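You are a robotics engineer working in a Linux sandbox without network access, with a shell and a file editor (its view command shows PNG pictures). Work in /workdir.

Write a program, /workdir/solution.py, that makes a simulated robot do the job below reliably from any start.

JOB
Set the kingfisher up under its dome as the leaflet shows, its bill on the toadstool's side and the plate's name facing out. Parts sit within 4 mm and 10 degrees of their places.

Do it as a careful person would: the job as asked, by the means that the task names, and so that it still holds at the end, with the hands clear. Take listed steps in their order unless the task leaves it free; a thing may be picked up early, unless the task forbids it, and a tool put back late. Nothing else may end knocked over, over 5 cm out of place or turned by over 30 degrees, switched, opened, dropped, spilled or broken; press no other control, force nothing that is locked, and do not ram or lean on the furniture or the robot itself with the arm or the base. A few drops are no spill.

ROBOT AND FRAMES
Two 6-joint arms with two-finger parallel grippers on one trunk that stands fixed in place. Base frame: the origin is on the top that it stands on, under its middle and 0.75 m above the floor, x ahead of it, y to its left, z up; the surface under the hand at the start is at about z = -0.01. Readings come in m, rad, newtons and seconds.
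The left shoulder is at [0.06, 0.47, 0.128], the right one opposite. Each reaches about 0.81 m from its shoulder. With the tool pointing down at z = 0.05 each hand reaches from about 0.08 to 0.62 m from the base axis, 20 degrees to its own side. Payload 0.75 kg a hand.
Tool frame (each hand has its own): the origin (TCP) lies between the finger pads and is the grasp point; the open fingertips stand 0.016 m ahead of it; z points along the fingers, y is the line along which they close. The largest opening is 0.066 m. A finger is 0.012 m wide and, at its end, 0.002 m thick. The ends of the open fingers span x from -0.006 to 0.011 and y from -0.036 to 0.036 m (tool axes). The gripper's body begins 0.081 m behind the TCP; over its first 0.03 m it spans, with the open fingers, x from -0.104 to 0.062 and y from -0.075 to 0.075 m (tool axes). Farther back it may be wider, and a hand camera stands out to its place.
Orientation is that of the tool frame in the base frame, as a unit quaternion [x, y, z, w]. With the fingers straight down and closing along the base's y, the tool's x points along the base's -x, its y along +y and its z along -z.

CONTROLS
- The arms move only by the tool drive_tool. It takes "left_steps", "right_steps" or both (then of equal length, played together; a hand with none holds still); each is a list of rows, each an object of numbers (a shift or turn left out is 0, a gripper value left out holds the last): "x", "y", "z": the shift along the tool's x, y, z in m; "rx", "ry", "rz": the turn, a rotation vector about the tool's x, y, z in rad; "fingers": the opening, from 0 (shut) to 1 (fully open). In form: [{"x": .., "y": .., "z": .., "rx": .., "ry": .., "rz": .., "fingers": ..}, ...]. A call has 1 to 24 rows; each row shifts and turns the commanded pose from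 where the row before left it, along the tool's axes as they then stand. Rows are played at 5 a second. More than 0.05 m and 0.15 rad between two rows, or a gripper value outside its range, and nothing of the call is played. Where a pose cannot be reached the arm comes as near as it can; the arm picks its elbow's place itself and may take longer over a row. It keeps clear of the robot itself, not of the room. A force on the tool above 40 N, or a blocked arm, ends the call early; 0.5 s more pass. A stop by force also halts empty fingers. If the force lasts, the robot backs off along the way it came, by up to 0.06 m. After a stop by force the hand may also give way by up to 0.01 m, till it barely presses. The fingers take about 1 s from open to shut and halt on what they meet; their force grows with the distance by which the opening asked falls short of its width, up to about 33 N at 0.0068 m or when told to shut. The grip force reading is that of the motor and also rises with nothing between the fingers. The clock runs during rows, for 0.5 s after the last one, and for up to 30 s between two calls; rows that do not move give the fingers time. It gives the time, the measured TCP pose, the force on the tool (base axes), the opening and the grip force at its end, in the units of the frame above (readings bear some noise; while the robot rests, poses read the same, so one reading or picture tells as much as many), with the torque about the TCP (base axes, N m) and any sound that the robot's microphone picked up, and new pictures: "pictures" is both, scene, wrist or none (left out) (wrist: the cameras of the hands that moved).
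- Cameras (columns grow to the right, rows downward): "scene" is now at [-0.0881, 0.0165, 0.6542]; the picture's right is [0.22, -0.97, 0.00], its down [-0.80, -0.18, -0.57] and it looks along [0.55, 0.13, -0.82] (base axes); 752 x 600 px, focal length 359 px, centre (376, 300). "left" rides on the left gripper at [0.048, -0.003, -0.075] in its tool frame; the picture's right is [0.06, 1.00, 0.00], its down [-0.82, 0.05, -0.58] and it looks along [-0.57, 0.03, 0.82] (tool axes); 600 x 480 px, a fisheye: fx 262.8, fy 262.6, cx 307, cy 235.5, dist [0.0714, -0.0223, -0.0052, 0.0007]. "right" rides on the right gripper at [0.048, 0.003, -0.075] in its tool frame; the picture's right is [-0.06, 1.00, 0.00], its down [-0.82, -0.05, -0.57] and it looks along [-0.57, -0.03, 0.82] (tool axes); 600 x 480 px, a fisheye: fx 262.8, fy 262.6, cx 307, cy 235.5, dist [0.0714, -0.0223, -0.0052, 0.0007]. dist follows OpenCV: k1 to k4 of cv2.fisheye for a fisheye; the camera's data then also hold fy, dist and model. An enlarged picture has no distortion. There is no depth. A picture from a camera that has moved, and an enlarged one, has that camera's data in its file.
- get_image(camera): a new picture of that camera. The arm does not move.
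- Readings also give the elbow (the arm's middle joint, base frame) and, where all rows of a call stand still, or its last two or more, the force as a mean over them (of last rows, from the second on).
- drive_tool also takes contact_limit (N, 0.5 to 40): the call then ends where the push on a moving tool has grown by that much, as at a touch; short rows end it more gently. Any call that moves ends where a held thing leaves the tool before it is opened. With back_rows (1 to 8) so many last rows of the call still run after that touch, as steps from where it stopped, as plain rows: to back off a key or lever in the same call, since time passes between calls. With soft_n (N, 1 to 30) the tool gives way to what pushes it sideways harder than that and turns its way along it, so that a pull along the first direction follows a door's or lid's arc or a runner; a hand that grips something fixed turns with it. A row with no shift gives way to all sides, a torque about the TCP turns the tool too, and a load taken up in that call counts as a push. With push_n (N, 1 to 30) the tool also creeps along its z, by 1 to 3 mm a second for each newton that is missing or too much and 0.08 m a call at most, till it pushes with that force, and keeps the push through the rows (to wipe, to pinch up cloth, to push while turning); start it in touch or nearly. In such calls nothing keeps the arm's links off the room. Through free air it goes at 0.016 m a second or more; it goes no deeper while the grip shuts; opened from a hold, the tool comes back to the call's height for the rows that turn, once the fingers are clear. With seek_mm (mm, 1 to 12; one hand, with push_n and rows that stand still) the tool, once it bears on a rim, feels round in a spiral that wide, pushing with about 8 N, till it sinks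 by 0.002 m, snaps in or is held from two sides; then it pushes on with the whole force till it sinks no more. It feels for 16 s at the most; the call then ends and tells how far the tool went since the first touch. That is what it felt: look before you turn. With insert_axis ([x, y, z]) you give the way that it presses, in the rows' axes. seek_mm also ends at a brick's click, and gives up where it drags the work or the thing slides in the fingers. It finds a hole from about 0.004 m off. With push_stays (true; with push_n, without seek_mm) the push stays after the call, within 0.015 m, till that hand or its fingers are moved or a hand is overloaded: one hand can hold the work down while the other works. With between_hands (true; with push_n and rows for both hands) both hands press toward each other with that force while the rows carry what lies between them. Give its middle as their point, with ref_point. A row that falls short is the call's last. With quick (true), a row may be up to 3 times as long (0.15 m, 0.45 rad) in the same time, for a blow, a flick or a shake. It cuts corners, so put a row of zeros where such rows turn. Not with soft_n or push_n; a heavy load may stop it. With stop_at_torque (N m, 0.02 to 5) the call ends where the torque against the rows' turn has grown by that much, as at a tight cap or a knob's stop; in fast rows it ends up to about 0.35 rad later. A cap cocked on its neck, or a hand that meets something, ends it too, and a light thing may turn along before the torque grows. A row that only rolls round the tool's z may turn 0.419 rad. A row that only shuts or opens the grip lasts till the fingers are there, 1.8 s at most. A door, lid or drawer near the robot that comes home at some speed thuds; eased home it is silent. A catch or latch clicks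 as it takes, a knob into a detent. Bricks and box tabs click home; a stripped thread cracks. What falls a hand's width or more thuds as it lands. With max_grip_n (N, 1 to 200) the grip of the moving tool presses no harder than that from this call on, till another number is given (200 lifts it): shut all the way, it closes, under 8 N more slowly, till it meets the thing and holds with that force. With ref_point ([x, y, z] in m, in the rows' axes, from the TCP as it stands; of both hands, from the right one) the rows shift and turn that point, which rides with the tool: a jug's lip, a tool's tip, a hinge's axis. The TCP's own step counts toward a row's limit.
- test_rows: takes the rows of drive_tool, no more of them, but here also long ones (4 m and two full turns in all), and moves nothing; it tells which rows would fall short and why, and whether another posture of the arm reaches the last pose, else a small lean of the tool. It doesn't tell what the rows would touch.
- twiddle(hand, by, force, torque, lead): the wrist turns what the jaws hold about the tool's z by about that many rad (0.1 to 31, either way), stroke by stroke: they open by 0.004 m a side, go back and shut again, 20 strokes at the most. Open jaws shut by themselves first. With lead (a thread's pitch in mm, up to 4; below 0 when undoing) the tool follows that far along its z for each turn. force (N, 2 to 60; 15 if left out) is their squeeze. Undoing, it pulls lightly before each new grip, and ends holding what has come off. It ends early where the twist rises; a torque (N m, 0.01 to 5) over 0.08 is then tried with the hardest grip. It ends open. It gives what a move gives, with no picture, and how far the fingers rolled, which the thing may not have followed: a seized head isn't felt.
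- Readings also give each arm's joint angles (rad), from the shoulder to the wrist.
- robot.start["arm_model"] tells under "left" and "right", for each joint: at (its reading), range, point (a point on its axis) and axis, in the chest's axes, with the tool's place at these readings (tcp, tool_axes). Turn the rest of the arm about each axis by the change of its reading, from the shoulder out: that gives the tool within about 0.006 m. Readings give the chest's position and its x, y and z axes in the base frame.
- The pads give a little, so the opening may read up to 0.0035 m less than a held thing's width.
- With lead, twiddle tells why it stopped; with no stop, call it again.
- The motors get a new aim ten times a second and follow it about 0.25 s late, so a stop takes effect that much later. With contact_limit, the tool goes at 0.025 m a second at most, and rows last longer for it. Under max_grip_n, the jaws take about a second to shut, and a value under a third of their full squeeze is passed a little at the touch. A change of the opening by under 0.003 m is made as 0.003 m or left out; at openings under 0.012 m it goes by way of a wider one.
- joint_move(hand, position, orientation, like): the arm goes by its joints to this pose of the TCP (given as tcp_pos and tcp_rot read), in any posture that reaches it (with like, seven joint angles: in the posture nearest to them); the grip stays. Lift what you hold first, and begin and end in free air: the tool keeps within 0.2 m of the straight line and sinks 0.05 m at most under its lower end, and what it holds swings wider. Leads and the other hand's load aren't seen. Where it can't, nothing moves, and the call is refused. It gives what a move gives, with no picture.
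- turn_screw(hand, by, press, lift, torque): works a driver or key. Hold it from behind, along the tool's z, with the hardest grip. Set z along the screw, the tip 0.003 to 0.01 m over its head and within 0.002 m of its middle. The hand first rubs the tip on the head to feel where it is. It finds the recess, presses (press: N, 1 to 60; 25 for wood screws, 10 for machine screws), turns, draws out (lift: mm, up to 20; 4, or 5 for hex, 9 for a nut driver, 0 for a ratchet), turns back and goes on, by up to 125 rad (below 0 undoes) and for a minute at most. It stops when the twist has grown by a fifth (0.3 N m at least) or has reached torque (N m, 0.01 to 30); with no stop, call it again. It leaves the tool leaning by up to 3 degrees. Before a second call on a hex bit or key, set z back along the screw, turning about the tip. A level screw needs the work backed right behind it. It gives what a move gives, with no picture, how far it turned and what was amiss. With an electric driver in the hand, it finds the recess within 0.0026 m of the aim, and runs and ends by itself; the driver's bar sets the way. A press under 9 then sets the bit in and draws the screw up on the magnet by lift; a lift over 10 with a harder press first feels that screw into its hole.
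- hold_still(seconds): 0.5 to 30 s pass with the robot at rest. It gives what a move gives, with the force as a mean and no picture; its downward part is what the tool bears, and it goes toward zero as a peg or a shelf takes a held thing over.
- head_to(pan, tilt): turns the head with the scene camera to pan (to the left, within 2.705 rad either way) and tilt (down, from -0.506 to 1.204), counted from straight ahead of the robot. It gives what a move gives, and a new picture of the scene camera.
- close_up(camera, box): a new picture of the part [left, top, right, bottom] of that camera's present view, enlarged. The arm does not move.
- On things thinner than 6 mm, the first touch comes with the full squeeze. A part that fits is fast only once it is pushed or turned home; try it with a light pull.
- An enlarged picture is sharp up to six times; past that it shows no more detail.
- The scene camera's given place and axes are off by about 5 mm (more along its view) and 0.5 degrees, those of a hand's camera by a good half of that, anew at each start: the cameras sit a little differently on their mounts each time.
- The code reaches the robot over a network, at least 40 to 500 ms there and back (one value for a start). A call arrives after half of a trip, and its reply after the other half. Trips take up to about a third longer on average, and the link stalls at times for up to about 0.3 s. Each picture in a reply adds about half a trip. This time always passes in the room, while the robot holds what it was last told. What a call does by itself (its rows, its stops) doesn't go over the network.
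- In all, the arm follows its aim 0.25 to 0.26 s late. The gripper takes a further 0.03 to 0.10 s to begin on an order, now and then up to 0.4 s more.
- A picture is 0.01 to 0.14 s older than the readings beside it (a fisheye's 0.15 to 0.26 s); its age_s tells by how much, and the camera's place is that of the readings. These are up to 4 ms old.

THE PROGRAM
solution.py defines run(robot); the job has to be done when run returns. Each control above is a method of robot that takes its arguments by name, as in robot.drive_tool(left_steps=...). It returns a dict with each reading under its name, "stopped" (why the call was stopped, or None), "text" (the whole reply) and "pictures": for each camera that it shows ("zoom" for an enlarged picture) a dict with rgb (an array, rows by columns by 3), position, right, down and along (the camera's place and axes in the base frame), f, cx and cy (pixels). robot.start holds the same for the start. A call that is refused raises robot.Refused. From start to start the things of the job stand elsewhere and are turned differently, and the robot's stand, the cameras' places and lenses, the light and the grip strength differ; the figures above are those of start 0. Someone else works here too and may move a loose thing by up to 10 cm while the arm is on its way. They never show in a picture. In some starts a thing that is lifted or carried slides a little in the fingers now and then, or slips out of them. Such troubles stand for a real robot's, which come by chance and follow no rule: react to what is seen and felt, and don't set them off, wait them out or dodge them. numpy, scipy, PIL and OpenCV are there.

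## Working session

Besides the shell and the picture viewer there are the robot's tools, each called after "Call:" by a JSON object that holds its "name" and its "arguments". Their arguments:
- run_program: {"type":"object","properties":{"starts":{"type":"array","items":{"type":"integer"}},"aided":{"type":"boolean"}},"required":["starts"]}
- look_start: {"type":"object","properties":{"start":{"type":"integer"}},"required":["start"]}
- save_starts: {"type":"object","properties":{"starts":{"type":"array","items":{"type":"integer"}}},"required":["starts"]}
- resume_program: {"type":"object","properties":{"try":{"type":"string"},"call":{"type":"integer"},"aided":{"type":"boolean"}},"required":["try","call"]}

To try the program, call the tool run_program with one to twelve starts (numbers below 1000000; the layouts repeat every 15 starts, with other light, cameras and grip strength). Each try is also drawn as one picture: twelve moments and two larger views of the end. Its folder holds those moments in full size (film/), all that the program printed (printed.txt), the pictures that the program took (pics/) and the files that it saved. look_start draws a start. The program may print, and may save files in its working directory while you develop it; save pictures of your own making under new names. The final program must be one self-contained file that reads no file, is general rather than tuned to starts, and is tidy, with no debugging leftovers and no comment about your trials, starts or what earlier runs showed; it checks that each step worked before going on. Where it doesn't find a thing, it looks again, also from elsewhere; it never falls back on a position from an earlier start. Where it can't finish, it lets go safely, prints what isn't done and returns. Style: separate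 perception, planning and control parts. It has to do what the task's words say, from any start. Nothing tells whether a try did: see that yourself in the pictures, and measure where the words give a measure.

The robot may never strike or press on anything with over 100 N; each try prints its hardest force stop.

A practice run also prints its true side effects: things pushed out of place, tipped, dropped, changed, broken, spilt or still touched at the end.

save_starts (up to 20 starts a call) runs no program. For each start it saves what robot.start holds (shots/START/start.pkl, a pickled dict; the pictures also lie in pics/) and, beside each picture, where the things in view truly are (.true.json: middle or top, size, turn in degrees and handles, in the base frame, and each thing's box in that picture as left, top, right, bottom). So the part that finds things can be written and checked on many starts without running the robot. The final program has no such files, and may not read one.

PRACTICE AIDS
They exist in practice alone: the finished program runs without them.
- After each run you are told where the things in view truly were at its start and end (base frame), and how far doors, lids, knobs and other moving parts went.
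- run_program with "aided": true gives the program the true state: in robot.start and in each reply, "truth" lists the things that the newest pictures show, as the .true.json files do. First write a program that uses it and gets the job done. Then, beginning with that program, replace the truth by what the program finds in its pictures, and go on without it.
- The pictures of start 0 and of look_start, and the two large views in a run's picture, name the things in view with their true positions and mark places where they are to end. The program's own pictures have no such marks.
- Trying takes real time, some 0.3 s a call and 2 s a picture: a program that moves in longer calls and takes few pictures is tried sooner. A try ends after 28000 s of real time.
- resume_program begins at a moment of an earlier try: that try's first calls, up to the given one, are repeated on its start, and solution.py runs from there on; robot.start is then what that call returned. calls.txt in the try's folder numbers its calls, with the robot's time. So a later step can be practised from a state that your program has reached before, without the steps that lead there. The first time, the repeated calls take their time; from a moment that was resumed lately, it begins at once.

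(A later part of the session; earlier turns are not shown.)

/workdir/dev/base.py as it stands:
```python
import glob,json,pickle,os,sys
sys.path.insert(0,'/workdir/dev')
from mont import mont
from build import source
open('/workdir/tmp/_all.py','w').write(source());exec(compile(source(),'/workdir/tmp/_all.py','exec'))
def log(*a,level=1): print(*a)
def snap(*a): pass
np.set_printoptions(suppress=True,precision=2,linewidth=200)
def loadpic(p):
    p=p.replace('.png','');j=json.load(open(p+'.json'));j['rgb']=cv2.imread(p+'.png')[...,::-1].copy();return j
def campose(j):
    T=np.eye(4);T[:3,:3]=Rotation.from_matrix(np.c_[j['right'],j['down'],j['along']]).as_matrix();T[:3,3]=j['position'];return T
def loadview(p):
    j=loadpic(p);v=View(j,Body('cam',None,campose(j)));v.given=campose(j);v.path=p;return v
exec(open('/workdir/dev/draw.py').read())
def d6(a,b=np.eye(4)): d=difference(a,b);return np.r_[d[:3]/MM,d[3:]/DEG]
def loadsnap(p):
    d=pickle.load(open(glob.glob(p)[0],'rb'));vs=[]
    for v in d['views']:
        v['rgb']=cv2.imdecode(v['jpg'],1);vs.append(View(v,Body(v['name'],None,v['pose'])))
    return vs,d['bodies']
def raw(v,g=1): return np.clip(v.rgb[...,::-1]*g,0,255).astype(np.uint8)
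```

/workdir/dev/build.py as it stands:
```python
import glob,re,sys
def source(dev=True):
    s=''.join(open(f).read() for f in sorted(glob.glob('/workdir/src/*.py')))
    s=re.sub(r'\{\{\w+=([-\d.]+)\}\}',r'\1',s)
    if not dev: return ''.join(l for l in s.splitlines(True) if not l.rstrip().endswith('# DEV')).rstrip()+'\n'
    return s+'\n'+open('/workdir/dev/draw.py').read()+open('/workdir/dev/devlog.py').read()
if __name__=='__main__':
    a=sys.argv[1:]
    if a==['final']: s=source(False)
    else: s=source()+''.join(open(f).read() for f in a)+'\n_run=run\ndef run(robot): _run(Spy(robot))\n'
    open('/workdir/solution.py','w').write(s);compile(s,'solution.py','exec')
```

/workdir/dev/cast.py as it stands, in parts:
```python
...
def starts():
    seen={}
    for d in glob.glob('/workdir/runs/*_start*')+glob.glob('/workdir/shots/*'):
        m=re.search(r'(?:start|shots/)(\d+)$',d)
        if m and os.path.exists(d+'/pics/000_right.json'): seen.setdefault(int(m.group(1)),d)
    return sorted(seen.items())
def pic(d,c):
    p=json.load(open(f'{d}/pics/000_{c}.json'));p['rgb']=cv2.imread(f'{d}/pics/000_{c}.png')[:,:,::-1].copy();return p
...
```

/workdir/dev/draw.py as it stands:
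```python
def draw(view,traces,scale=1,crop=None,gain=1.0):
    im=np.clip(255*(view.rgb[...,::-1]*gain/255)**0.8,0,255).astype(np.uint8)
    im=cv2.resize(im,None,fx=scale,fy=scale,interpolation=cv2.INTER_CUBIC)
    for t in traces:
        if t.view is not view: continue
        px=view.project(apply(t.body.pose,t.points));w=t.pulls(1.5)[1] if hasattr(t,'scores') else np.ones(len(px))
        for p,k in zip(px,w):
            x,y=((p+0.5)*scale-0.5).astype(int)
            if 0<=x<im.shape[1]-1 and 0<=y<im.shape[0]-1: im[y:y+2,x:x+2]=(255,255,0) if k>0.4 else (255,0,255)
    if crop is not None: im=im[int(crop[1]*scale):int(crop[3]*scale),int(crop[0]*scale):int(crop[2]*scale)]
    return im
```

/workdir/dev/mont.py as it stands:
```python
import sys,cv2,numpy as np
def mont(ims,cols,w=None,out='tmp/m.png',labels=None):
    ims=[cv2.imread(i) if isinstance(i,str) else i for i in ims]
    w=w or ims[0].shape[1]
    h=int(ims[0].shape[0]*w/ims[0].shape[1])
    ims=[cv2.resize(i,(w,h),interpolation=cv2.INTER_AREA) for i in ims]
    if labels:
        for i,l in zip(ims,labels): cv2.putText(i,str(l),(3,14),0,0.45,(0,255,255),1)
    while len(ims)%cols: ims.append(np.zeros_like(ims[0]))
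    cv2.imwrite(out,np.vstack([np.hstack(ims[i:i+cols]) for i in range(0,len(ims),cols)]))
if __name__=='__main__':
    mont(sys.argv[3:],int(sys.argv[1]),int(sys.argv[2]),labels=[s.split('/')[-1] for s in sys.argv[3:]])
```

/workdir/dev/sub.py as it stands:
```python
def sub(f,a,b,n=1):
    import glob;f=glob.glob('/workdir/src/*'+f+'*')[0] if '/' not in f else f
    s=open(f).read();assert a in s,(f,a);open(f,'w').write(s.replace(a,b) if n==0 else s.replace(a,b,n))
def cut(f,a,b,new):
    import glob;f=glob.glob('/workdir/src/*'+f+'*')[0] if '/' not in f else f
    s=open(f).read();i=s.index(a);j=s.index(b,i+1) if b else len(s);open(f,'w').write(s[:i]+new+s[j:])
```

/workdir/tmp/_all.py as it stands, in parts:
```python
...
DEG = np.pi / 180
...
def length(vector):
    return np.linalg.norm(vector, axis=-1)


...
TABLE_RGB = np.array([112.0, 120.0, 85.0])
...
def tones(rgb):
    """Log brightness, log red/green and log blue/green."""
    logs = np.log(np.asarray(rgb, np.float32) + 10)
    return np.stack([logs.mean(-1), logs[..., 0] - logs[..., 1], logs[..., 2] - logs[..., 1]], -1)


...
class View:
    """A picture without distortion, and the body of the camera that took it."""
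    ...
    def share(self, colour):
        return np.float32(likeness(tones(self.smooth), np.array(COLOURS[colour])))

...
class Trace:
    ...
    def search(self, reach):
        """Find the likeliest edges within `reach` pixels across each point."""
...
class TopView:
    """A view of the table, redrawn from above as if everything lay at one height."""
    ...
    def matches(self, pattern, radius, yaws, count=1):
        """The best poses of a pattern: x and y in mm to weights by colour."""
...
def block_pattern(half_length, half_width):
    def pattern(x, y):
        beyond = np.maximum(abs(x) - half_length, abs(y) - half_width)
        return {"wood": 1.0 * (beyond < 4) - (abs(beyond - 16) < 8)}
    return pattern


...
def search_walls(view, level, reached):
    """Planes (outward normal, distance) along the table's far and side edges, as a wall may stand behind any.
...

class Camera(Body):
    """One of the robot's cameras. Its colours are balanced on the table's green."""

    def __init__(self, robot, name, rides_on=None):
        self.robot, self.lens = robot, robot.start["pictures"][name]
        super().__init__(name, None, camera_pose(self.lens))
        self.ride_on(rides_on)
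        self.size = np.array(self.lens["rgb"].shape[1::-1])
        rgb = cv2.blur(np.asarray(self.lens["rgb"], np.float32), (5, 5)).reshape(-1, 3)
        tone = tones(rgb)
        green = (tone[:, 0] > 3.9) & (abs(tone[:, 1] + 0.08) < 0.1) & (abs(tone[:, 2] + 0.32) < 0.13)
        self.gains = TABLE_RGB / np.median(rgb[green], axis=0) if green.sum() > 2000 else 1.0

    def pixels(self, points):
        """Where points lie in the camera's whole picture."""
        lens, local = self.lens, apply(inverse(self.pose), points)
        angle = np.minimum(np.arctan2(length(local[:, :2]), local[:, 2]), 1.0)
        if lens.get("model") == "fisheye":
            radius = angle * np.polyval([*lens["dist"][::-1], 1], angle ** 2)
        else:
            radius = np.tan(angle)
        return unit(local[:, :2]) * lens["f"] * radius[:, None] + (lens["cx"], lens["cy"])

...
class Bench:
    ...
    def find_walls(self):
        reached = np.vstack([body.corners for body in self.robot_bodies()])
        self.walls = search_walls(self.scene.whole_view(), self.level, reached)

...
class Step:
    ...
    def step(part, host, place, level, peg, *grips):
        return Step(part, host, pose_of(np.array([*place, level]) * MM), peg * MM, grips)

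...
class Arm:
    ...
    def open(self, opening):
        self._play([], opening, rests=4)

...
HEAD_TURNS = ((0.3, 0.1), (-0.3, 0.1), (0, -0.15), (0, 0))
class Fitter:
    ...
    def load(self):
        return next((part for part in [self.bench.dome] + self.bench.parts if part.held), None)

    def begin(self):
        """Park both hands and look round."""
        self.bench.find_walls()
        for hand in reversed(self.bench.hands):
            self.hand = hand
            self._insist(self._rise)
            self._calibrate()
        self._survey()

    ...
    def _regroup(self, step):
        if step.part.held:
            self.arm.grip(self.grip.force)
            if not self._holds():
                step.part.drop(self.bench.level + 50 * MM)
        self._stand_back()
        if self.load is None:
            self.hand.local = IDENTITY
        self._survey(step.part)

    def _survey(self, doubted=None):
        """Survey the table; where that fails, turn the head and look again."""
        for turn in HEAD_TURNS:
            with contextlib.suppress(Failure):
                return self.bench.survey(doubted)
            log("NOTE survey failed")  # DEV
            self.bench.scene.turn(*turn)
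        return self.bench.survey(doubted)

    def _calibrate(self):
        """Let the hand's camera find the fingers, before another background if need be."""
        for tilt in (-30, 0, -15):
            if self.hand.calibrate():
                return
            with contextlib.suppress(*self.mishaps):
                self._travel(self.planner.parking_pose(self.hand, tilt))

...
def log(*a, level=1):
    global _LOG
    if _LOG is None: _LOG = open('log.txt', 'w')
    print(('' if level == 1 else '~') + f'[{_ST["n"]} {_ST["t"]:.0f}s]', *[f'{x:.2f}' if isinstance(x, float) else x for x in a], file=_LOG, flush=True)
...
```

```bash
cd /workdir; grep -n "TABLE_RGB =" src/*.py; f=$(grep -l "^TABLE_RGB" src/*.py); grep -n "^TABLE_RGB" -B3 -A34 $f | cut -d- -f2- | cut -c1-125; sed -n 76,112p src/30_track.py;  python3 dev/mont.py 6 260 runs/047_start217/pics/000_{left,right}.png runs/047_start218/pics/000_right.png runs/047_start212/pics/000_right.png runs/047_start215/pics/000_right.png shots/158/pics/000_right.png
```

```text
src/25_models.py:24:TABLE_RGB = np.array([112.0, 120.0, 85.0])
    "glass rim": ((0.0, 9.0), (-0.25, 0.1), (-0.5, 0.0)),
}
TONE_TOLERANCE = np.array([0.2, 0.05, 0.08])
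24:TABLE_RGB = np.array([112.0, 120.0, 85.0])

# Places on the plinth, in mm from the middle of the moss; the plate's slot is on the -y side.
MORTISE = (6, 0)
RUSH_HOLES = ((-22, 36), (26, 36))
TOADSTOOL_HOLE = (-20, -38)
SLOT = (0, -78.5)
RIM_LEVEL = -7
WIRE_Y = 6.5
STUMP_HEIGHT = 32
KNOB = 182.8


def plinth_shape():
    solids = [turned([(92, -30), (92, -26.4)], "lacquer", sides=48),
              turned([(89.1, -26.4), (89.1, -9.2), (87.9, RIM_LEVEL)], "lacquer", sides=48),
              turned([(62, RIM_LEVEL), (62, 0)], "moss", sides=24)]
    holes = [Hole(oblong(8.35, 5.3, -1.2, MORTISE)), Hole(oblong(15.7, 2.7, RIM_LEVEL - 1.2, SLOT)),
             Hole(ring(3.3, -1.2, at=TOADSTOOL_HOLE))]
    return Shape(solids, holes + [Hole(ring(2.25, -1.2, at=at)) for at in RUSH_HOLES], margin=-0.5, ragged=True)


def block_shape(half_length, half_width):
    return Shape([box((-half_length, half_length), (-half_width, half_width), (-24, 0), "wood", creases=True)],
                 margin=-0.5)


def stump_shape():
    """Two seven-sided columns make the fourteen ridges."""
    tiers = ([(18.75, 0), (15.03, 8.86)], [(15.03, 8.86), (15.62, STUMP_HEIGHT)])
    trunk = [turned(tier, "bark", sides=7, phase=phase) for tier in tiers for phase in (0.25, 0.75)]
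    tenon = box((-7.91, 7.91), (-4.94, 4.94), (-14.87, 0), "wood")
    holes = [Hole(ring(1.76, 30.88, at=(0, y))) for y in (-WIRE_Y, WIRE_Y)]
    return Shape(trunk + [tenon], holes, margin=0.2, ragged=True, reversible=True, ridges=14)


class View:
    """A picture without distortion, and the body of the camera that took it."""

    def __init__(self, picture, camera, gains=1.0):
        self.rgb = np.asarray(picture["rgb"], np.float32) * np.float32(gains)
        self.smooth = cv2.GaussianBlur(self.rgb, (0, 0), 0.7)
        self.f = picture["f"]
        self.centre = np.array([picture["cx"], picture["cy"]]) - 0.5
        self.size = np.array(self.rgb.shape[1::-1])
        self.camera = camera

    @property
    def eye(self):
        return self.camera.pose[:3, 3]

    def project(self, points):
        local = apply(inverse(self.camera.pose), points)
        return self.centre + self.f * local[..., :2] / np.maximum(local[..., 2:], 1e-4)

    def holds(self, pixels, border=0):
        return ((pixels >= border) & (pixels <= self.size - 1 - border)).all(-1)

    def on_level(self, pixels, z):
        """The points at height z that the pixels show."""
        pixels, pose = np.asarray(pixels, float), self.camera.pose
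        rays = np.concatenate([(pixels - self.centre) / self.f, np.ones_like(pixels[..., :1])], -1)
        rays = rays @ pose[:3, :3].T
        return pose[:3, 3] + rays * (z - pose[2, 3]) / np.minimum(rays[..., 2:], -1e-3)

    def colours_at(self, pixels):
        flat = pixels.reshape(len(pixels), -1, 2).astype(np.float32)
        found = cv2.remap(self.smooth, flat, None, cv2.INTER_LINEAR, borderMode=cv2.BORDER_REPLICATE)
        return found.reshape(pixels.shape[:-1] + (3,))

    def share(self, colour):
        return np.float32(likeness(tones(self.smooth), np.array(COLOURS[colour])))
```

View /workdir/tmp/m.png

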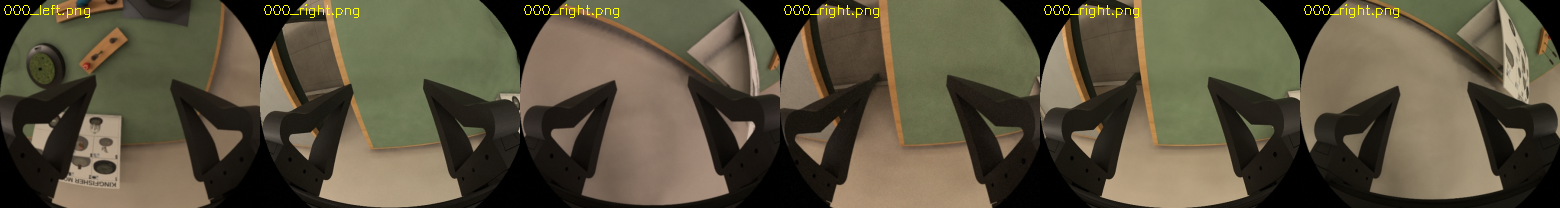

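```bash
cd /workdir; cat > tmp/e1.py <<'E'
import sys;sys.path.insert(0,'dev')
from sub import *
cut('40_','''        rgb = cv2.blur(np.asarray(self.lens["rgb"]''','''
    def pixels(''','''        self.gains = TABLE_RGB / table_colour(self.lens["rgb"])
''')
sub('40_','''class Camera(Body):''','''def table_colour(picture):
    """The table's colour under any cast: that of the greenest wide patch in the brighter part of a picture."""
    colours = cv2.blur(np.asarray(picture, np.float32), (5, 5)).reshape(-1, 3)
    colours = colours[colours[:, 1] > 0.4 * np.percentile(colours[:, 1], 80)]
    hues = tones(colours)[:, 1:]
    greenest = np.argsort(hues @ (2, 1))[:len(hues) // 10]
    alike = (abs(hues - np.median(hues[greenest], axis=0)) < (0.1, 0.13)).all(1)
    return np.median(colours[alike], axis=0)


class Camera(Body):''')
cut('70_','''    def _survey(self, doubted=None):''','    def _calibrate(','''    def _look_round(self, search, *arguments):
        """Do a search with the scene camera; where it fails, turn the head and look again."""
        for turn in HEAD_TURNS:
            with contextlib.suppress(Failure):
                return search(*arguments)
            log("NOTE survey failed")  # DEV
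            self.bench.scene.turn(*turn)
        return search(*arguments)

''')
sub('70_','        self.bench.find_walls()\n','        self._look_round(self.bench.find_walls)\n')
sub('70_','self._survey()','self._look_round(self.bench.survey)',0)
sub('70_','self._survey(step.part)','self._look_round(self.bench.survey, step.part)')
E
python3 tmp/e1.py; grep -n "_survey" src/*.py dev/*.py | cut -c1-120; OMP_NUM_THREADS=1 python3 dev/cast.py; cat dev/sweep; ls dev
```

```text
scene
[[2013.      4.4    -0.17   -0.42   -0.01   -0.04   -0.01    0.  ]
 [2013.      4.48   -0.12   -0.37    0.01   -0.04   -0.      0.  ]
 [2013.      4.67   -0.05   -0.31    0.04   -0.02    0.01    0.  ]
 [2013.      4.98    0.01   -0.25    0.08   -0.01    0.02    0.  ]
 [2013.      5.03    0.15   -0.22    0.1    -0.01    0.03    0.  ]]
ungated []
left
[[ 557.      4.25   -0.16   -0.43   -0.11   -0.07   -0.02    0.  ]
 [ 699.16    4.43   -0.11   -0.37   -0.08   -0.05   -0.01    0.  ]
 [1244.      4.65   -0.05   -0.31   -0.02   -0.02    0.      0.  ]
 [1833.92    4.97    0.01   -0.25    0.06   -0.01    0.04    0.  ]
 [1858.      5.16    0.05   -0.23    0.09   -0.      0.05    0.  ]]
ungated []
right
[[ 100.      4.33   -0.18   -0.36   -0.37   -0.16   -0.24    0.  ]
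 [ 103.      4.43   -0.16   -0.35   -0.06   -0.12   -0.12    0.  ]
 [ 108.      4.73   -0.08   -0.3     0.01    0.      0.      0.  ]
 [1617.      5.01    0.04   -0.19    0.09    0.01    0.02    0.  ]
 [1627.      5.05    0.08   -0.17    0.17    0.01    0.03    0.  ]]
ungated []
#!/bin/bash
# usage: sweep LANE "ROW ONLY START events" ...
m=$1; shift
for c in "$@"; do set -- $c; r=$1; o=$2; shift 2
  echo "[$c] $(ROW=$r ONLY=$o M=$m OMP_NUM_THREADS=1 timeout 900 python3 dev/mock.py "$@" 2>&1 | grep -v -E '^\*\*|^==' | tail -5 | sed -E 's/\b(the|is) //g; s/ l12 / /g; s/The kingfisher stands under its dome./OK/; s/held thing left tool/SLIP/' | tr '\n' ' ' | cut -c1-${W:-330})"
done
base.py
build.py
cast.py
devlog.py
draw.py
ev
exlib.py
exp1.py
exp2.py
exp3.py
exp4.py
exp5.py
exp6.py
exp7.py
exp8.py
hl.py
ins
kin0.py
lastzoom.py
lg
lint.py
meas.py
mock.py
mont.py
pm.py
relook.py
rl
slides
sm
sn.py
sq
stuck
sub.py
sweep
```

```bash
cd /workdir; cat > tmp/t93.py <<'E'
import sys;sys.path.insert(0,'/workdir/dev')
from cast import *
np.set_printoptions(precision=2,suppress=True,linewidth=150)
rows=[]
for n,d in starts():
    p=pic(d,'right');c=table_colour(p['rgb'])
    rgb = cv2.blur(np.asarray(p["rgb"], np.float32), (5, 5)).reshape(-1, 3);tone = tones(rgb)
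    green = (tone[:, 0] > 3.9) & (abs(tone[:, 1] + 0.08) < 0.1) & (abs(tone[:, 2] + 0.32) < 0.13)
    old=tones(np.median(rgb[green],0));rows.append((np.abs(tones(c)-old)@(.3,1,1),n,tones(c),old,p['rgb']*(TABLE_RGB/c)))
print(np.percentile([r[2] for r in rows],[0,2,50,98,100],axis=0))
rows.sort(key=lambda r:-r[0])
for r in rows[:6]: print(r[1],r[1]%15,r[2],r[3])
cv2.imwrite('/workdir/tmp/m.png',np.hstack([cv2.resize(np.uint8(r[4].clip(0,255))[:,:,::-1],(250,200),interpolation=cv2.INTER_AREA) for r in rows[:6]]))
E
OMP_NUM_THREADS=1 python3 tmp/t93.py
```

```text
[[ 4.   -0.17 -0.56]
 [ 4.47 -0.15 -0.36]
 [ 4.73 -0.08 -0.3 ]
 [ 5.   -0.02 -0.24]
 [ 5.07  0.01 -0.22]]
1033 13 [ 4.   -0.1  -0.54] [ 4.45 -0.11 -0.28]
124 4 [ 4.36 -0.03 -0.56] [ 4.75 -0.04 -0.31]
104 14 [ 4.73 -0.03 -0.3 ] [ 4.73 -0.03 -0.31]
1014 9 [ 4.77 -0.02 -0.31] [ 4.77 -0.02 -0.32]
1027 7 [ 4.86 -0.12 -0.27] [ 4.86 -0.12 -0.26]
1049 14 [ 4.45 -0.17 -0.27] [ 4.45 -0.17 -0.27]
```

View /workdir/tmp/m.png

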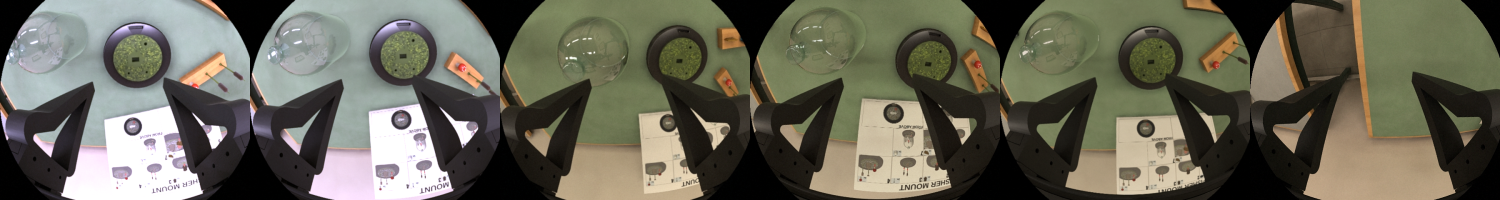

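```bash
cd /workdir; sed -i 's|greenest = np.argsort(hues @ (2, 1))\[:len(hues) // 10\]|greenest = np.argsort(hues[:, 0])[:len(hues) // 7]|' src/40_eyes.py; OMP_NUM_THREADS=1 python3 tmp/t93.py; cat > tmp/t94.py <<'E'
import sys;sys.path.insert(0,'/workdir/dev')
from cast import *
np.set_printoptions(precision=2,suppress=True,linewidth=150)
rng=np.random.default_rng(0);rows=[];share=[]
for n,d in starts():
  for c in('scene','left','right'):
    p=pic(d,c)['rgb'];c0=table_colour(p);g=np.exp(rng.uniform(-.3,.3,3)*(1,0,1)+rng.uniform(-.5,.15))
    rows.append((abs(np.log(table_colour((p*g).clip(0,255))/g/c0)).max().round(3),n,c))
    k=cv2.blur(np.float32(p),(5,5)).reshape(-1,3);k=k[k[:,1]>.4*np.percentile(k[:,1],80)];share.append((round(float((abs(tones(k)-tones(c0))[:,1:]<(.1,.13)).all(1).mean()),3),n,c))
print(sorted(rows)[-4:]);print(sorted(share)[:5])
E
OMP_NUM_THREADS=1 python3 tmp/t94.py; cat dev/base.py | head -30; sed -n 96,128p src/45_bench.py
```

```text
[[ 4.44 -0.17 -0.36]
 [ 4.48 -0.15 -0.35]
 [ 4.74 -0.08 -0.3 ]
 [ 5.   -0.02 -0.24]
 [ 5.07  0.01 -0.22]]
1014 9 [ 4.77 -0.02 -0.31] [ 4.77 -0.02 -0.32]
104 14 [ 4.73 -0.03 -0.3 ] [ 4.73 -0.03 -0.31]
1049 14 [ 4.45 -0.17 -0.27] [ 4.45 -0.17 -0.27]
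31 1 [ 4.83  0.01 -0.33] [ 4.83  0.01 -0.33]
1002 12 [ 4.59 -0.17 -0.25] [ 4.59 -0.17 -0.25]
1052 2 [ 4.96 -0.08 -0.33] [ 4.96 -0.08 -0.33]
[(np.float64(0.033), 1018, 'scene'), (np.float64(0.423), 1048, 'scene'), (np.float64(0.448), 203, 'scene'), (np.float64(0.723), 1046, 'left')]
[(0.102, 203, 'right'), (0.109, 68, 'right'), (0.111, 38, 'right'), (0.116, 158, 'right'), (0.116, 173, 'right')]
import glob,json,pickle,os,sys
sys.path.insert(0,'/workdir/dev')
from mont import mont
from build import source
open('/workdir/tmp/_all.py','w').write(source());exec(compile(source(),'/workdir/tmp/_all.py','exec'))
def log(*a,level=1): print(*a)
def snap(*a): pass
np.set_printoptions(suppress=True,precision=2,linewidth=200)
def loadpic(p):
    p=p.replace('.png','');j=json.load(open(p+'.json'));j['rgb']=cv2.imread(p+'.png')[...,::-1].copy();return j
def campose(j):
    T=np.eye(4);T[:3,:3]=Rotation.from_matrix(np.c_[j['right'],j['down'],j['along']]).as_matrix();T[:3,3]=j['position'];return T
def loadview(p):
    j=loadpic(p);v=View(j,Body('cam',None,campose(j)));v.given=campose(j);v.path=p;return v
exec(open('/workdir/dev/draw.py').read())
def d6(a,b=np.eye(4)): d=difference(a,b);return np.r_[d[:3]/MM,d[3:]/DEG]
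def loadsnap(p):
    d=pickle.load(open(glob.glob(p)[0],'rb'));vs=[]
    for v in d['views']:
        v['rgb']=cv2.imdecode(v['jpg'],1);vs.append(View(v,Body(v['name'],None,v['pose'])))
    return vs,d['bodies']
def raw(v,g=1): return np.clip(v.rgb[...,::-1]*g,0,255).astype(np.uint8)
    def survey(self, doubted=None):
        """Find everything afresh with the scene camera; a `doubted` part may have got anywhere."""
        whole = self.scene.whole_view()
        self.first_view = self.first_view or whole
        found = TopView(whole, self.level + 25 * MM).matches(plinth_pattern, 0.095, [yaw_of(self.plinth.pose)], 2)
        self._find_host(whole, self.plinth, [raised(pose, 5 * MM) for pose in found], np.arange(360))
        self.level = self.plinth.pose[2, 3] + self.plinth.shape.corners[:, 2].min()
        top, taken = TopView(whole, self.level + 12 * MM), self.plinth
        for block in self.blocks:
            pattern = block_pattern(*block.shape.corners.max(0)[:2] / MM)
            found = top.matches(pattern, 0.14, np.arange(0, 180, 5) * DEG, 4)
            poses = [raised(pose, 12 * MM) for pose in found if length((pose - taken.pose)[:2, 3]) > 0.05]
            self._find_host(whole, block, [block.pose] + poses, np.array([0, 180]))
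            taken = block
        found = TopView(whole, self.level).matches(leaflet_pattern, 0.27, np.arange(0, 360, 4) * DEG, 3)
        best_fit([whole], [self.leaflet], self.robot_bodies(), self.leaflet, found,
                 within((15, 15, 2), (0.3, 0.3, 4)), (12, 6, 3))
        log("leaflet", d6(self.leaflet.pose))  # DEV
        for part in [self.dome] + self.parts:
            if part.rides_on is None or (part is doubted and not part.held):
                self._find_part(whole, part)
        snap("whole", [whole], fit([whole], self.things(), self.robot_bodies(), [], (3,)), self.things() + self.robot_bodies())  # DEV

    def _find_host(self, whole, host, poses, yaws):
        """Fit the plinth or a block, and the parts that stand in it."""
        riders, others = self.riders(host), self.robot_bodies()
        best_fit([whole], [host], others, host, poses, within((10, 10, 0.1), (0.01, 0.01, 5)), (10, 6, 3))
        corners = host.corners
        tallest = max([0] + [rider.corners[:, 2].max() - host.pose[2, 3] for rider in riders])
        view = self.scene.view_of(np.vstack([corners, corners + UP * tallest * 0.8]))
        belief = Belief(host, (10, 10, 10 if host is self.plinth else 2), (0.5, 0.5, 3))
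        fit([view], [host], others, [belief], (24, 12, 6, 3))
        best_fit([view], [host] + riders, others, host, search_yaws(view, host, riders, yaws) + [host.pose],
```

```bash
cd /workdir; cat > tmp/e1.py <<'E'
import sys;sys.path.insert(0,'dev')
from sub import *
cut('40_','''    """The table's colour under any cast''','''    alike =''','''    """The table's colour under any cast: that of the least red wide patch in the well-exposed part of a picture."""
    colours = cv2.blur(np.asarray(picture, np.float32), (5, 5)).reshape(-1, 3)
    colours = colours[(colours[:, 1] > 0.4 * np.percentile(colours[:, 1], 80)) & (colours.max(1) < 250)]
    hues = tones(colours)[:, 1:]
    greenest = np.argsort(hues[:, 0])[:len(hues) // 8]
''')
E
python3 tmp/e1.py; OMP_NUM_THREADS=1 python3 tmp/t93.py | head -7 & OMP_NUM_THREADS=1 python3 tmp/t94.py; wait; python3 - <<'E'
import sys;sys.path.insert(0,'/workdir/dev')
from cast import *
R=[]
for n,d in starts():
  for c in('scene','left','right'):
    p=pic(d,c)['rgb'][::2,::2];R.append((round(float(table_colour(p)[1]/np.percentile(p[...,1],80)),2),n,c))
print(sorted(R)[:4],sorted(R)[-2:])
E
```

```text
[[ 4.44 -0.17 -0.36]
 [ 4.48 -0.15 -0.35]
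 [ 4.74 -0.08 -0.3 ]
 [ 5.   -0.02 -0.24]
 [ 5.07  0.01 -0.22]]
1014 9 [ 4.77 -0.02 -0.31] [ 4.77 -0.02 -0.32]
104 14 [ 4.73 -0.03 -0.3 ] [ 4.73 -0.03 -0.31]
[(np.float64(0.001), 1155, 'left'), (np.float64(0.002), 125, 'scene'), (np.float64(0.003), 2, 'scene'), (np.float64(0.022), 203, 'scene')]
[(0.102, 203, 'right'), (0.109, 68, 'right'), (0.111, 38, 'right'), (0.116, 158, 'right'), (0.116, 173, 'right')]
[(0.73, 1020, 'scene'), (0.74, 39, 'scene'), (0.74, 222, 'scene'), (0.74, 1002, 'scene')] [(0.97, 1041, 'right'), (0.97, 1185, 'right')]
```

```bash
cd /workdir; cat > tmp/t95.py <<'E'
import sys;sys.path.insert(0,'/workdir/dev')
from cast import *
import base;base.log=lambda *a,**k:None
lane=int(sys.argv[1]);cnt=0
for n,d in starts()[lane::2]:
    T={t['name']:t for k in (n%15,n%15+15,n%15+30,124 if n%15==4 else n%15+1005) for f in glob.glob(f'/workdir/shots/{k}/pics/*.true.json') for t in json.load(open(f))['things']}
    r=R(d);cam=Camera(r,'scene');P=sorted(glob.glob(d+'/pics/01?_scene.png'));parked=bool(P) and 'runs/04' in d or bool(P) and 'runs/03' in d
    v=View(loadpic(P[0]) if parked else cam.lens,cam,cam.gains);bad=[];cnt+=1
    def chk(name,found,tol):
        e=min([length(p[:2,3]-T[name]['centre'][:2]) for p in found]+[9])
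        if e>tol: bad.append((name,round(float(e)*1000)))
    try: w=search_walls(v,-.01,np.zeros((1,3)))
    except Failure: bad.append('walls');w=[]
    if len(w) and min((w[:,2]-w[:,:2]@np.array(T[k]['centre'][:2])).min() for k in('groundwork block','bird block','knobbed dome'))<.09: bad.append(('wall',w.round(2).tolist()))
    chk('mossy plinth',TopView(v,.015).matches(plinth_pattern,.095,[0],2),.025);top=TopView(v,.002)
    for k,s in(('groundwork block',(85,25)),('bird block',(105,30))): chk(k,top.matches(block_pattern(*s),.14,np.arange(0,180,5)*DEG,4),.03)
    if bad: print(n,parked,bad)
print(cnt)
E
export OMP_NUM_THREADS=1; python3 tmp/t95.py 0 | cut -c1-200 > tmp/o0 & python3 tmp/t95.py 1 | cut -c1-200 > tmp/o1; wait; cat tmp/o0 tmp/o1 | head -30
```

```text
110
109
```

```bash
cd /workdir; python3 dev/lint.py; python3 dev/build.py final; grep -c "DEV" solution.py; awk 'length>120' solution.py | head; rm -rf tmp/src_048; cp -r src tmp/src_048; cp solution.py tmp/final_048.py
```

```text
2180 lines
unused ['_', 'run']
seen_from {'eye'}
undefined set()
0
```

Call:
{"name": "run_program", "arguments": {"starts": [217,223,224,225,226,227,228,229,230,231,232,233]}}

```text
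start 217: the program ran to its end; ended at 451 s after 285 calls; force stops 0; side effects: none; picture: runs/048_start217/film.png
truly, at the start (base frame, m): stump middle [0.112, 0.331, 0.031], turned -82.0 degrees; bulrush middle [0.234, 0.348, 0.065], turned -48.0 degrees; bulrush middle [0.274, 0.303, 0.065], turned -48.0 degrees; toadstool middle [0.314, 0.259, 0.032], turned -48.0 degrees; wired kingfisher middle [0.121, 0.272, 0.05], turned -82.0 degrees; kingfisher plate middle [0.133, 0.182, 0.027], turned -82.0 degrees; knobbed dome middle [0.242, -0.138, 0.093], turned -106.0 degrees; groundwork block middle [0.274, 0.303, 0.01], turned -48.0 degrees; bird block middle [0.123, 0.256, 0.01], turned -82.0 degrees; mossy plinth middle [0.318, 0.067, 0.013], turned -87.0 degrees
truly, at the end (base frame, m): stump middle [0.318, 0.061, 0.037], turned -87.0 degrees; bulrush middle [0.355, 0.043, 0.071], turned -73.0 degrees; bulrush middle [0.353, 0.091, 0.071], turned -72.0 degrees; toadstool middle [0.279, 0.085, 0.038], turned -72.0 degrees; wired kingfisher middle [0.317, 0.077, 0.088], turned -87.0 degrees; kingfisher plate middle [0.24, 0.063, 0.026], turned -87.0 degrees; knobbed dome middle [0.318, 0.068, 0.116], turned -98.0 degrees; groundwork block middle [0.274, 0.304, 0.01], turned -48.0 degrees
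The kingfisher stands under its dome.

start 223: the program ran to its end; ended at 473 s after 329 calls; force stops 0; side effects: none; picture: runs/048_start223/film.png
truly, at the start (base frame, m): stump middle [0.139, 0.291, 0.027], turned -103.0 degrees; bulrush middle [0.319, 0.295, 0.061], turned -53.0 degrees; bulrush middle [0.355, 0.247, 0.061], turned -53.0 degrees; toadstool middle [0.392, 0.199, 0.028], turned -53.0 degrees; wired kingfisher middle [0.126, 0.234, 0.046], turned -103.0 degrees; kingfisher plate middle [0.106, 0.145, 0.023], turned -103.0 degrees; knobbed dome middle [0.236, -0.162, 0.089], turned -79.0 degrees; groundwork block middle [0.355, 0.247, 0.006], turned -53.0 degrees; bird block middle [0.122, 0.218, 0.006], turned -103.0 degrees
truly, at the end (base frame, m): stump middle [0.316, 0.025, 0.033], turned -88.0 degrees; bulrush middle [0.353, 0.006, 0.067], turned -72.0 degrees; bulrush middle [0.351, 0.054, 0.067], turned -71.0 degrees; toadstool middle [0.277, 0.05, 0.034], turned -87.0 degrees; wired kingfisher middle [0.316, 0.041, 0.084], turned -88.0 degrees; kingfisher plate middle [0.237, 0.028, 0.022], turned -87.0 degrees; knobbed dome middle [0.317, 0.03, 0.112], turned -74.0 degrees; groundwork block middle [0.355, 0.247, 0.006], turned -53.0 degrees
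The kingfisher stands under its dome.

start 224: the program ran to its end; ended at 468 s after 286 calls; force stops 0; side effects: none; picture: runs/048_start224/film.png
truly, at the start (base frame, m): stump middle [0.219, 0.452, 0.025], turned -76.0 degrees; bulrush middle [0.464, 0.429, 0.059], turned -127.0 degrees; bulrush middle [0.428, 0.381, 0.059], turned -127.0 degrees; toadstool middle [0.393, 0.333, 0.026], turned -127.0 degrees; wired kingfisher middle [0.233, 0.395, 0.044], turned -76.0 degrees; kingfisher plate middle [0.255, 0.307, 0.021], turned -76.0 degrees; knobbed dome middle [0.28, -0.055, 0.087], turned -86.0 degrees; bird block middle [0.237, 0.379, 0.004], turned -76.0 degrees; groundwork block middle [0.428, 0.381, 0.004], turned -127.0 degrees; mossy plinth middle [0.333, 0.145, 0.007], turned -91.0 degrees; kingfisher leaflet middle [0.633, 0.239, 0.125], turned -88.0 degrees
truly, at the end (base frame, m): stump middle [0.333, 0.14, 0.031], turned -91.0 degrees; bulrush middle [0.369, 0.119, 0.065], turned -167.0 degrees; bulrush middle [0.37, 0.167, 0.065], turned -167.0 degrees; toadstool middle [0.296, 0.166, 0.032], turned -136.0 degrees; wired kingfisher middle [0.333, 0.155, 0.082], turned -91.0 degrees; kingfisher plate middle [0.255, 0.146, 0.02], turned -91.0 degrees; knobbed dome middle [0.334, 0.143, 0.11], turned -53.0 degrees; bird block middle [0.236, 0.38, 0.004], turned -76.0 degrees; groundwork block middle [0.428, 0.38, 0.004], turned -126.0 degrees
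The kingfisher stands under its dome.

start 225: the program ran to its end; ended at 503 s after 333 calls; force stops 0; side effects: none; picture: runs/048_start225/film.png
truly, at the start (base frame, m): stump middle [0.17, 0.345, 0.024], turned -101.0 degrees; bulrush middle [0.326, 0.369, 0.059], turned -109.0 degrees; bulrush middle [0.306, 0.312, 0.059], turned -109.0 degrees; toadstool middle [0.287, 0.255, 0.025], turned -109.0 degrees; wired kingfisher middle [0.159, 0.287, 0.043], turned -101.0 degrees; kingfisher plate middle [0.142, 0.197, 0.02], turned -101.0 degrees; knobbed dome middle [0.246, -0.123, 0.086], turned -120.0 degrees; groundwork block middle [0.306, 0.312, 0.004], turned -109.0 degrees; bird block middle [0.156, 0.271, 0.004], turned -101.0 degrees
truly, at the end (base frame, m): stump middle [0.335, 0.093, 0.03], turned -94.0 degrees; bulrush middle [0.369, 0.071, 0.065], turned -139.0 degrees; bulrush middle [0.372, 0.119, 0.065], turned -124.0 degrees; toadstool middle [0.298, 0.121, 0.031], turned -93.0 degrees; wired kingfisher middle [0.336, 0.109, 0.081], turned -94.0 degrees; kingfisher plate middle [0.257, 0.104, 0.019], turned -94.0 degrees; knobbed dome middle [0.335, 0.098, 0.109], turned -105.0 degrees; groundwork block middle [0.306, 0.313, 0.004], turned -109.0 degrees; bird block middle [0.156, 0.271, 0.004], turned -101.0 degrees
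The kingfisher stands under its dome.

start 226: the program ran to its end; ended at 471 s after 338 calls; force stops 0; side effects: none; picture: runs/048_start226/film.png
truly, at the start (base frame, m): stump middle [0.248, 0.455, 0.028], turned -90.0 degrees; bulrush middle [0.367, 0.389, 0.063], turned -94.0 degrees; bulrush middle [0.363, 0.329, 0.063], turned -94.0 degrees; toadstool middle [0.36, 0.269, 0.029], turned -94.0 degrees; wired kingfisher middle [0.248, 0.395, 0.048], turned -90.0 degrees; kingfisher plate middle [0.248, 0.305, 0.024], turned -90.0 degrees; knobbed dome middle [0.272, -0.092, 0.09], turned -129.0 degrees; groundwork block middle [0.363, 0.329, 0.008], turned -94.0 degrees; bird block middle [0.248, 0.38, 0.008], turned -90.0 degrees; mossy plinth middle [0.333, 0.118, 0.011], turned -92.0 degrees; kingfisher leaflet middle [0.617, 0.22, 0.128], turned -111.0 degrees
truly, at the end (base frame, m): stump middle [0.333, 0.111, 0.034], turned -92.0 degrees; bulrush middle [0.368, 0.09, 0.069], turned -124.0 degrees; bulrush middle [0.37, 0.138, 0.069], turned -123.0 degrees; toadstool middle [0.296, 0.139, 0.035], turned -108.0 degrees; wired kingfisher middle [0.334, 0.127, 0.086], turned -92.0 degrees; kingfisher plate middle [0.255, 0.121, 0.023], turned -93.0 degrees; knobbed dome middle [0.334, 0.116, 0.113], turned -115.0 degrees; bird block middle [0.247, 0.38, 0.008], turned -90.0 degrees; groundwork block middle [0.363, 0.329, 0.008], turned -94.0 degrees
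The kingfisher stands under its dome.

start 227: the program ran to its end; ended at 447 s after 305 calls; force stops 0; side effects: none; picture: runs/048_start227/film.png
truly, at the start (base frame, m): stump middle [0.216, 0.459, 0.025], turned -110.0 degrees; bulrush middle [0.382, 0.413, 0.059], turned -91.0 degrees; bulrush middle [0.381, 0.353, 0.059], turned -91.0 degrees; toadstool middle [0.38, 0.293, 0.026], turned -91.0 degrees; wired kingfisher middle [0.196, 0.404, 0.044], turned -110.0 degrees; kingfisher plate middle [0.164, 0.319, 0.021], turned -110.0 degrees; knobbed dome middle [0.259, -0.097, 0.087], turned -64.0 degrees; bird block middle [0.19, 0.389, 0.004], turned -110.0 degrees; groundwork block middle [0.381, 0.353, 0.004], turned -91.0 degrees; mossy plinth middle [0.302, 0.146, 0.007], turned -90.0 degrees; kingfisher leaflet middle [0.539, 0.218, 0.125], turned -89.0 degrees
truly, at the end (base frame, m): stump middle [0.302, 0.14, 0.031], turned -90.0 degrees; bulrush middle [0.338, 0.12, 0.065], turned -136.0 degrees; bulrush middle [0.338, 0.167, 0.065], turned -122.0 degrees; toadstool middle [0.264, 0.166, 0.032], turned -121.0 degrees; wired kingfisher middle [0.302, 0.156, 0.082], turned -90.0 degrees; kingfisher plate middle [0.224, 0.146, 0.02], turned -90.0 degrees; knobbed dome middle [0.304, 0.146, 0.11], turned -66.0 degrees; groundwork block middle [0.38, 0.354, 0.004], turned -91.0 degrees; bird block middle [0.216, 0.374, 0.004], turned -110.0 degrees
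The kingfisher stands under its dome.

start 228: the program ran to its end; ended at 540 s after 301 calls; force stops 0; side effects: none; picture: runs/048_start228/film.png
truly, at the start (base frame, m): stump middle [0.24, 0.448, 0.026], turned -94.0 degrees; bulrush middle [0.377, 0.404, 0.061], turned -94.0 degrees; bulrush middle [0.373, 0.344, 0.061], turned -94.0 degrees; toadstool middle [0.369, 0.285, 0.027], turned -94.0 degrees; wired kingfisher middle [0.236, 0.389, 0.045], turned -94.0 degrees; kingfisher plate middle [0.229, 0.298, 0.022], turned -94.0 degrees; knobbed dome middle [0.268, -0.046, 0.088], turned -85.0 degrees; groundwork block middle [0.373, 0.344, 0.006], turned -94.0 degrees; bird block middle [0.234, 0.373, 0.006], turned -94.0 degrees; mossy plinth middle [0.335, 0.143, 0.009], turned -92.0 degrees
truly, at the end (base frame, m): stump middle [0.334, 0.137, 0.032], turned -91.0 degrees; bulrush middle [0.37, 0.115, 0.067], turned -121.0 degrees; bulrush middle [0.372, 0.164, 0.067], turned -122.0 degrees; toadstool middle [0.298, 0.164, 0.033], turned -106.0 degrees; wired kingfisher middle [0.335, 0.153, 0.083], turned -91.0 degrees; kingfisher plate middle [0.257, 0.145, 0.021], turned -91.0 degrees; knobbed dome middle [0.336, 0.142, 0.111], turned -75.0 degrees; bird block middle [0.234, 0.373, 0.006], turned -94.0 degrees; groundwork block middle [0.374, 0.345, 0.006], turned -94.0 degrees
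The kingfisher stands under its dome.

start 229: the program ran to its end; ended at 478 s after 303 calls; force stops 0; side effects: none; picture: runs/048_start229/film.png
truly, at the start (base frame, m): stump middle [0.152, 0.361, 0.028], turned -115.0 degrees; bulrush middle [0.357, 0.343, 0.063], turned -111.0 degrees; bulrush middle [0.336, 0.287, 0.063], turned -111.0 degrees; toadstool middle [0.314, 0.231, 0.029], turned -111.0 degrees; wired kingfisher middle [0.126, 0.308, 0.048], turned -115.0 degrees; kingfisher plate middle [0.088, 0.226, 0.024], turned -115.0 degrees; knobbed dome middle [0.254, -0.141, 0.09], turned -66.0 degrees; groundwork block middle [0.336, 0.287, 0.008], turned -111.0 degrees; bird block middle [0.12, 0.293, 0.008], turned -115.0 degrees; kingfisher leaflet middle [0.558, 0.19, 0.129], turned -79.0 degrees; mossy plinth middle [0.303, 0.068, 0.011], turned -84.0 degrees
truly, at the end (base frame, m): stump middle [0.303, 0.062, 0.034], turned -84.0 degrees; bulrush middle [0.342, 0.046, 0.069], turned -146.0 degrees; bulrush middle [0.337, 0.094, 0.069], turned -130.0 degrees; toadstool middle [0.263, 0.084, 0.035], turned -129.0 degrees; wired kingfisher middle [0.302, 0.078, 0.086], turned -84.0 degrees; kingfisher plate middle [0.226, 0.06, 0.023], turned -83.0 degrees; knobbed dome middle [0.305, 0.068, 0.113], turned -60.0 degrees; groundwork block middle [0.336, 0.286, 0.008], turned -111.0 degrees; bird block middle [0.137, 0.275, 0.008], turned -115.0 degrees
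The kingfisher stands under its dome.

start 230: the program ran to its end; ended at 602 s after 356 calls; force stops 0; side effects: none; picture: runs/048_start230/film.png
truly, at the start (base frame, m): stump middle [0.28, 0.462, 0.028], turned -100.0 degrees; bulrush middle [0.388, 0.435, 0.062], turned -86.0 degrees; bulrush middle [0.393, 0.375, 0.062], turned -86.0 degrees; toadstool middle [0.397, 0.315, 0.029], turned -86.0 degrees; wired kingfisher middle [0.27, 0.403, 0.047], turned -100.0 degrees; kingfisher plate middle [0.255, 0.314, 0.024], turned -100.0 degrees; knobbed dome middle [0.181, -0.064, 0.09], turned -85.0 degrees; bird block middle [0.268, 0.388, 0.007], turned -100.0 degrees; groundwork block middle [0.393, 0.375, 0.007], turned -86.0 degrees; mossy plinth middle [0.336, 0.118, 0.01], turned -93.0 degrees
truly, at the end (base frame, m): stump middle [0.336, 0.112, 0.034], turned -93.0 degrees; bulrush middle [0.371, 0.09, 0.068], turned -123.0 degrees; bulrush middle [0.374, 0.138, 0.068], turned -108.0 degrees; toadstool middle [0.3, 0.14, 0.035], turned -107.0 degrees; wired kingfisher middle [0.337, 0.128, 0.085], turned -93.0 degrees; kingfisher plate middle [0.258, 0.122, 0.023], turned -92.0 degrees; knobbed dome middle [0.336, 0.117, 0.113], turned -72.0 degrees; bird block middle [0.266, 0.387, 0.007], turned -100.0 degrees; groundwork block middle [0.392, 0.374, 0.007], turned -86.0 degrees
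The kingfisher stands under its dome.

start 231: the program ran to its end; ended at 491 s after 326 calls; force stops 0; side effects: none; picture: runs/048_start231/film.png
truly, at the start (base frame, m): stump middle [0.195, 0.449, 0.032], turned -87.0 degrees; bulrush middle [0.361, 0.374, 0.067], turned -55.0 degrees; bulrush middle [0.396, 0.324, 0.067], turned -55.0 degrees; toadstool middle [0.43, 0.275, 0.033], turned -55.0 degrees; wired kingfisher middle [0.198, 0.39, 0.052], turned -87.0 degrees; kingfisher plate middle [0.202, 0.299, 0.028], turned -87.0 degrees; knobbed dome middle [0.212, -0.064, 0.094], turned -93.0 degrees; bird block middle [0.199, 0.374, 0.012], turned -87.0 degrees; groundwork block middle [0.396, 0.324, 0.012], turned -55.0 degrees; mossy plinth middle [0.318, 0.11, 0.015], turned -92.0 degrees
truly, at the end (base frame, m): stump middle [0.318, 0.104, 0.038], turned -92.0 degrees; bulrush middle [0.353, 0.083, 0.073], turned -93.0 degrees; bulrush middle [0.355, 0.131, 0.073], turned -77.0 degrees; toadstool middle [0.281, 0.131, 0.039], turned -92.0 degrees; wired kingfisher middle [0.318, 0.12, 0.09], turned -92.0 degrees; kingfisher plate middle [0.24, 0.113, 0.027], turned -92.0 degrees; knobbed dome middle [0.318, 0.109, 0.117], turned -80.0 degrees; bird block middle [0.222, 0.359, 0.012], turned -87.0 degrees; groundwork block middle [0.395, 0.324, 0.012], turned -55.0 degrees
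The kingfisher stands under its dome.

start 232: the program ran to its end; ended at 481 s after 328 calls; force stops 0; side effects: none; picture: runs/048_start232/film.png
truly, at the start (base frame, m): stump middle [0.112, 0.331, 0.023], turned -82.0 degrees; bulrush middle [0.234, 0.348, 0.057], turned -48.0 degrees; bulrush middle [0.274, 0.303, 0.057], turned -48.0 degrees; toadstool middle [0.314, 0.259, 0.024], turned -48.0 degrees; wired kingfisher middle [0.121, 0.272, 0.042], turned -82.0 degrees; kingfisher plate middle [0.133, 0.182, 0.019], turned -82.0 degrees; knobbed dome middle [0.242, -0.138, 0.085], turned -106.0 degrees; groundwork block middle [0.274, 0.303, 0.002], turned -48.0 degrees; bird block middle [0.123, 0.256, 0.002], turned -82.0 degrees; kingfisher leaflet middle [0.634, 0.155, 0.123], turned -92.0 degrees
truly, at the end (base frame, m): stump middle [0.318, 0.061, 0.029], turned -87.0 degrees; bulrush middle [0.355, 0.043, 0.063], turned -70.0 degrees; bulrush middle [0.353, 0.091, 0.063], turned -71.0 degrees; toadstool middle [0.279, 0.085, 0.03], turned -73.0 degrees; wired kingfisher middle [0.317, 0.077, 0.08], turned -87.0 degrees; kingfisher plate middle [0.24, 0.063, 0.018], turned -87.0 degrees; knobbed dome middle [0.319, 0.066, 0.108], turned -103.0 degrees; groundwork block middle [0.274, 0.301, 0.002], turned -48.0 degrees
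The kingfisher stands under its dome.

start 233: the program ran to its end; ended at 551 s after 366 calls; force stops 0; side effects: none; picture: runs/048_start233/film.png
truly, at the start (base frame, m): stump middle [0.17, 0.377, 0.024], turned -134.0 degrees; bulrush middle [0.458, 0.217, 0.059], turned -153.0 degrees; bulrush middle [0.404, 0.19, 0.059], turned -153.0 degrees; toadstool middle [0.351, 0.163, 0.025], turned -153.0 degrees; wired kingfisher middle [0.13, 0.334, 0.044], turned -134.0 degrees; kingfisher plate middle [0.067, 0.269, 0.02], turned -134.0 degrees; knobbed dome middle [0.101, -0.131, 0.086], turned -142.0 degrees; groundwork block middle [0.404, 0.19, 0.004], turned -153.0 degrees; bird block middle [0.119, 0.323, 0.004], turned -134.0 degrees; kingfisher leaflet middle [0.477, -0.065, 0.124], turned -130.0 degrees
truly, at the end (base frame, m): stump middle [0.17, 0.086, 0.03], turned -128.0 degrees; bulrush middle [0.185, 0.048, 0.065], turned 173.0 degrees; bulrush middle [0.215, 0.085, 0.065], turned -171.0 degrees; toadstool middle [0.156, 0.13, 0.031], turned -173.0 degrees; wired kingfisher middle [0.18, 0.098, 0.082], turned -128.0 degrees; kingfisher plate middle [0.112, 0.139, 0.019], turned -129.0 degrees; knobbed dome middle [0.173, 0.092, 0.109], turned -149.0 degrees; kingfisher leaflet middle [0.477, -0.065, 0.124], turned -130.0 degrees; bird block middle [0.14, 0.304, 0.004], turned -133.0 degrees
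The kingfisher stands under its dome.
```

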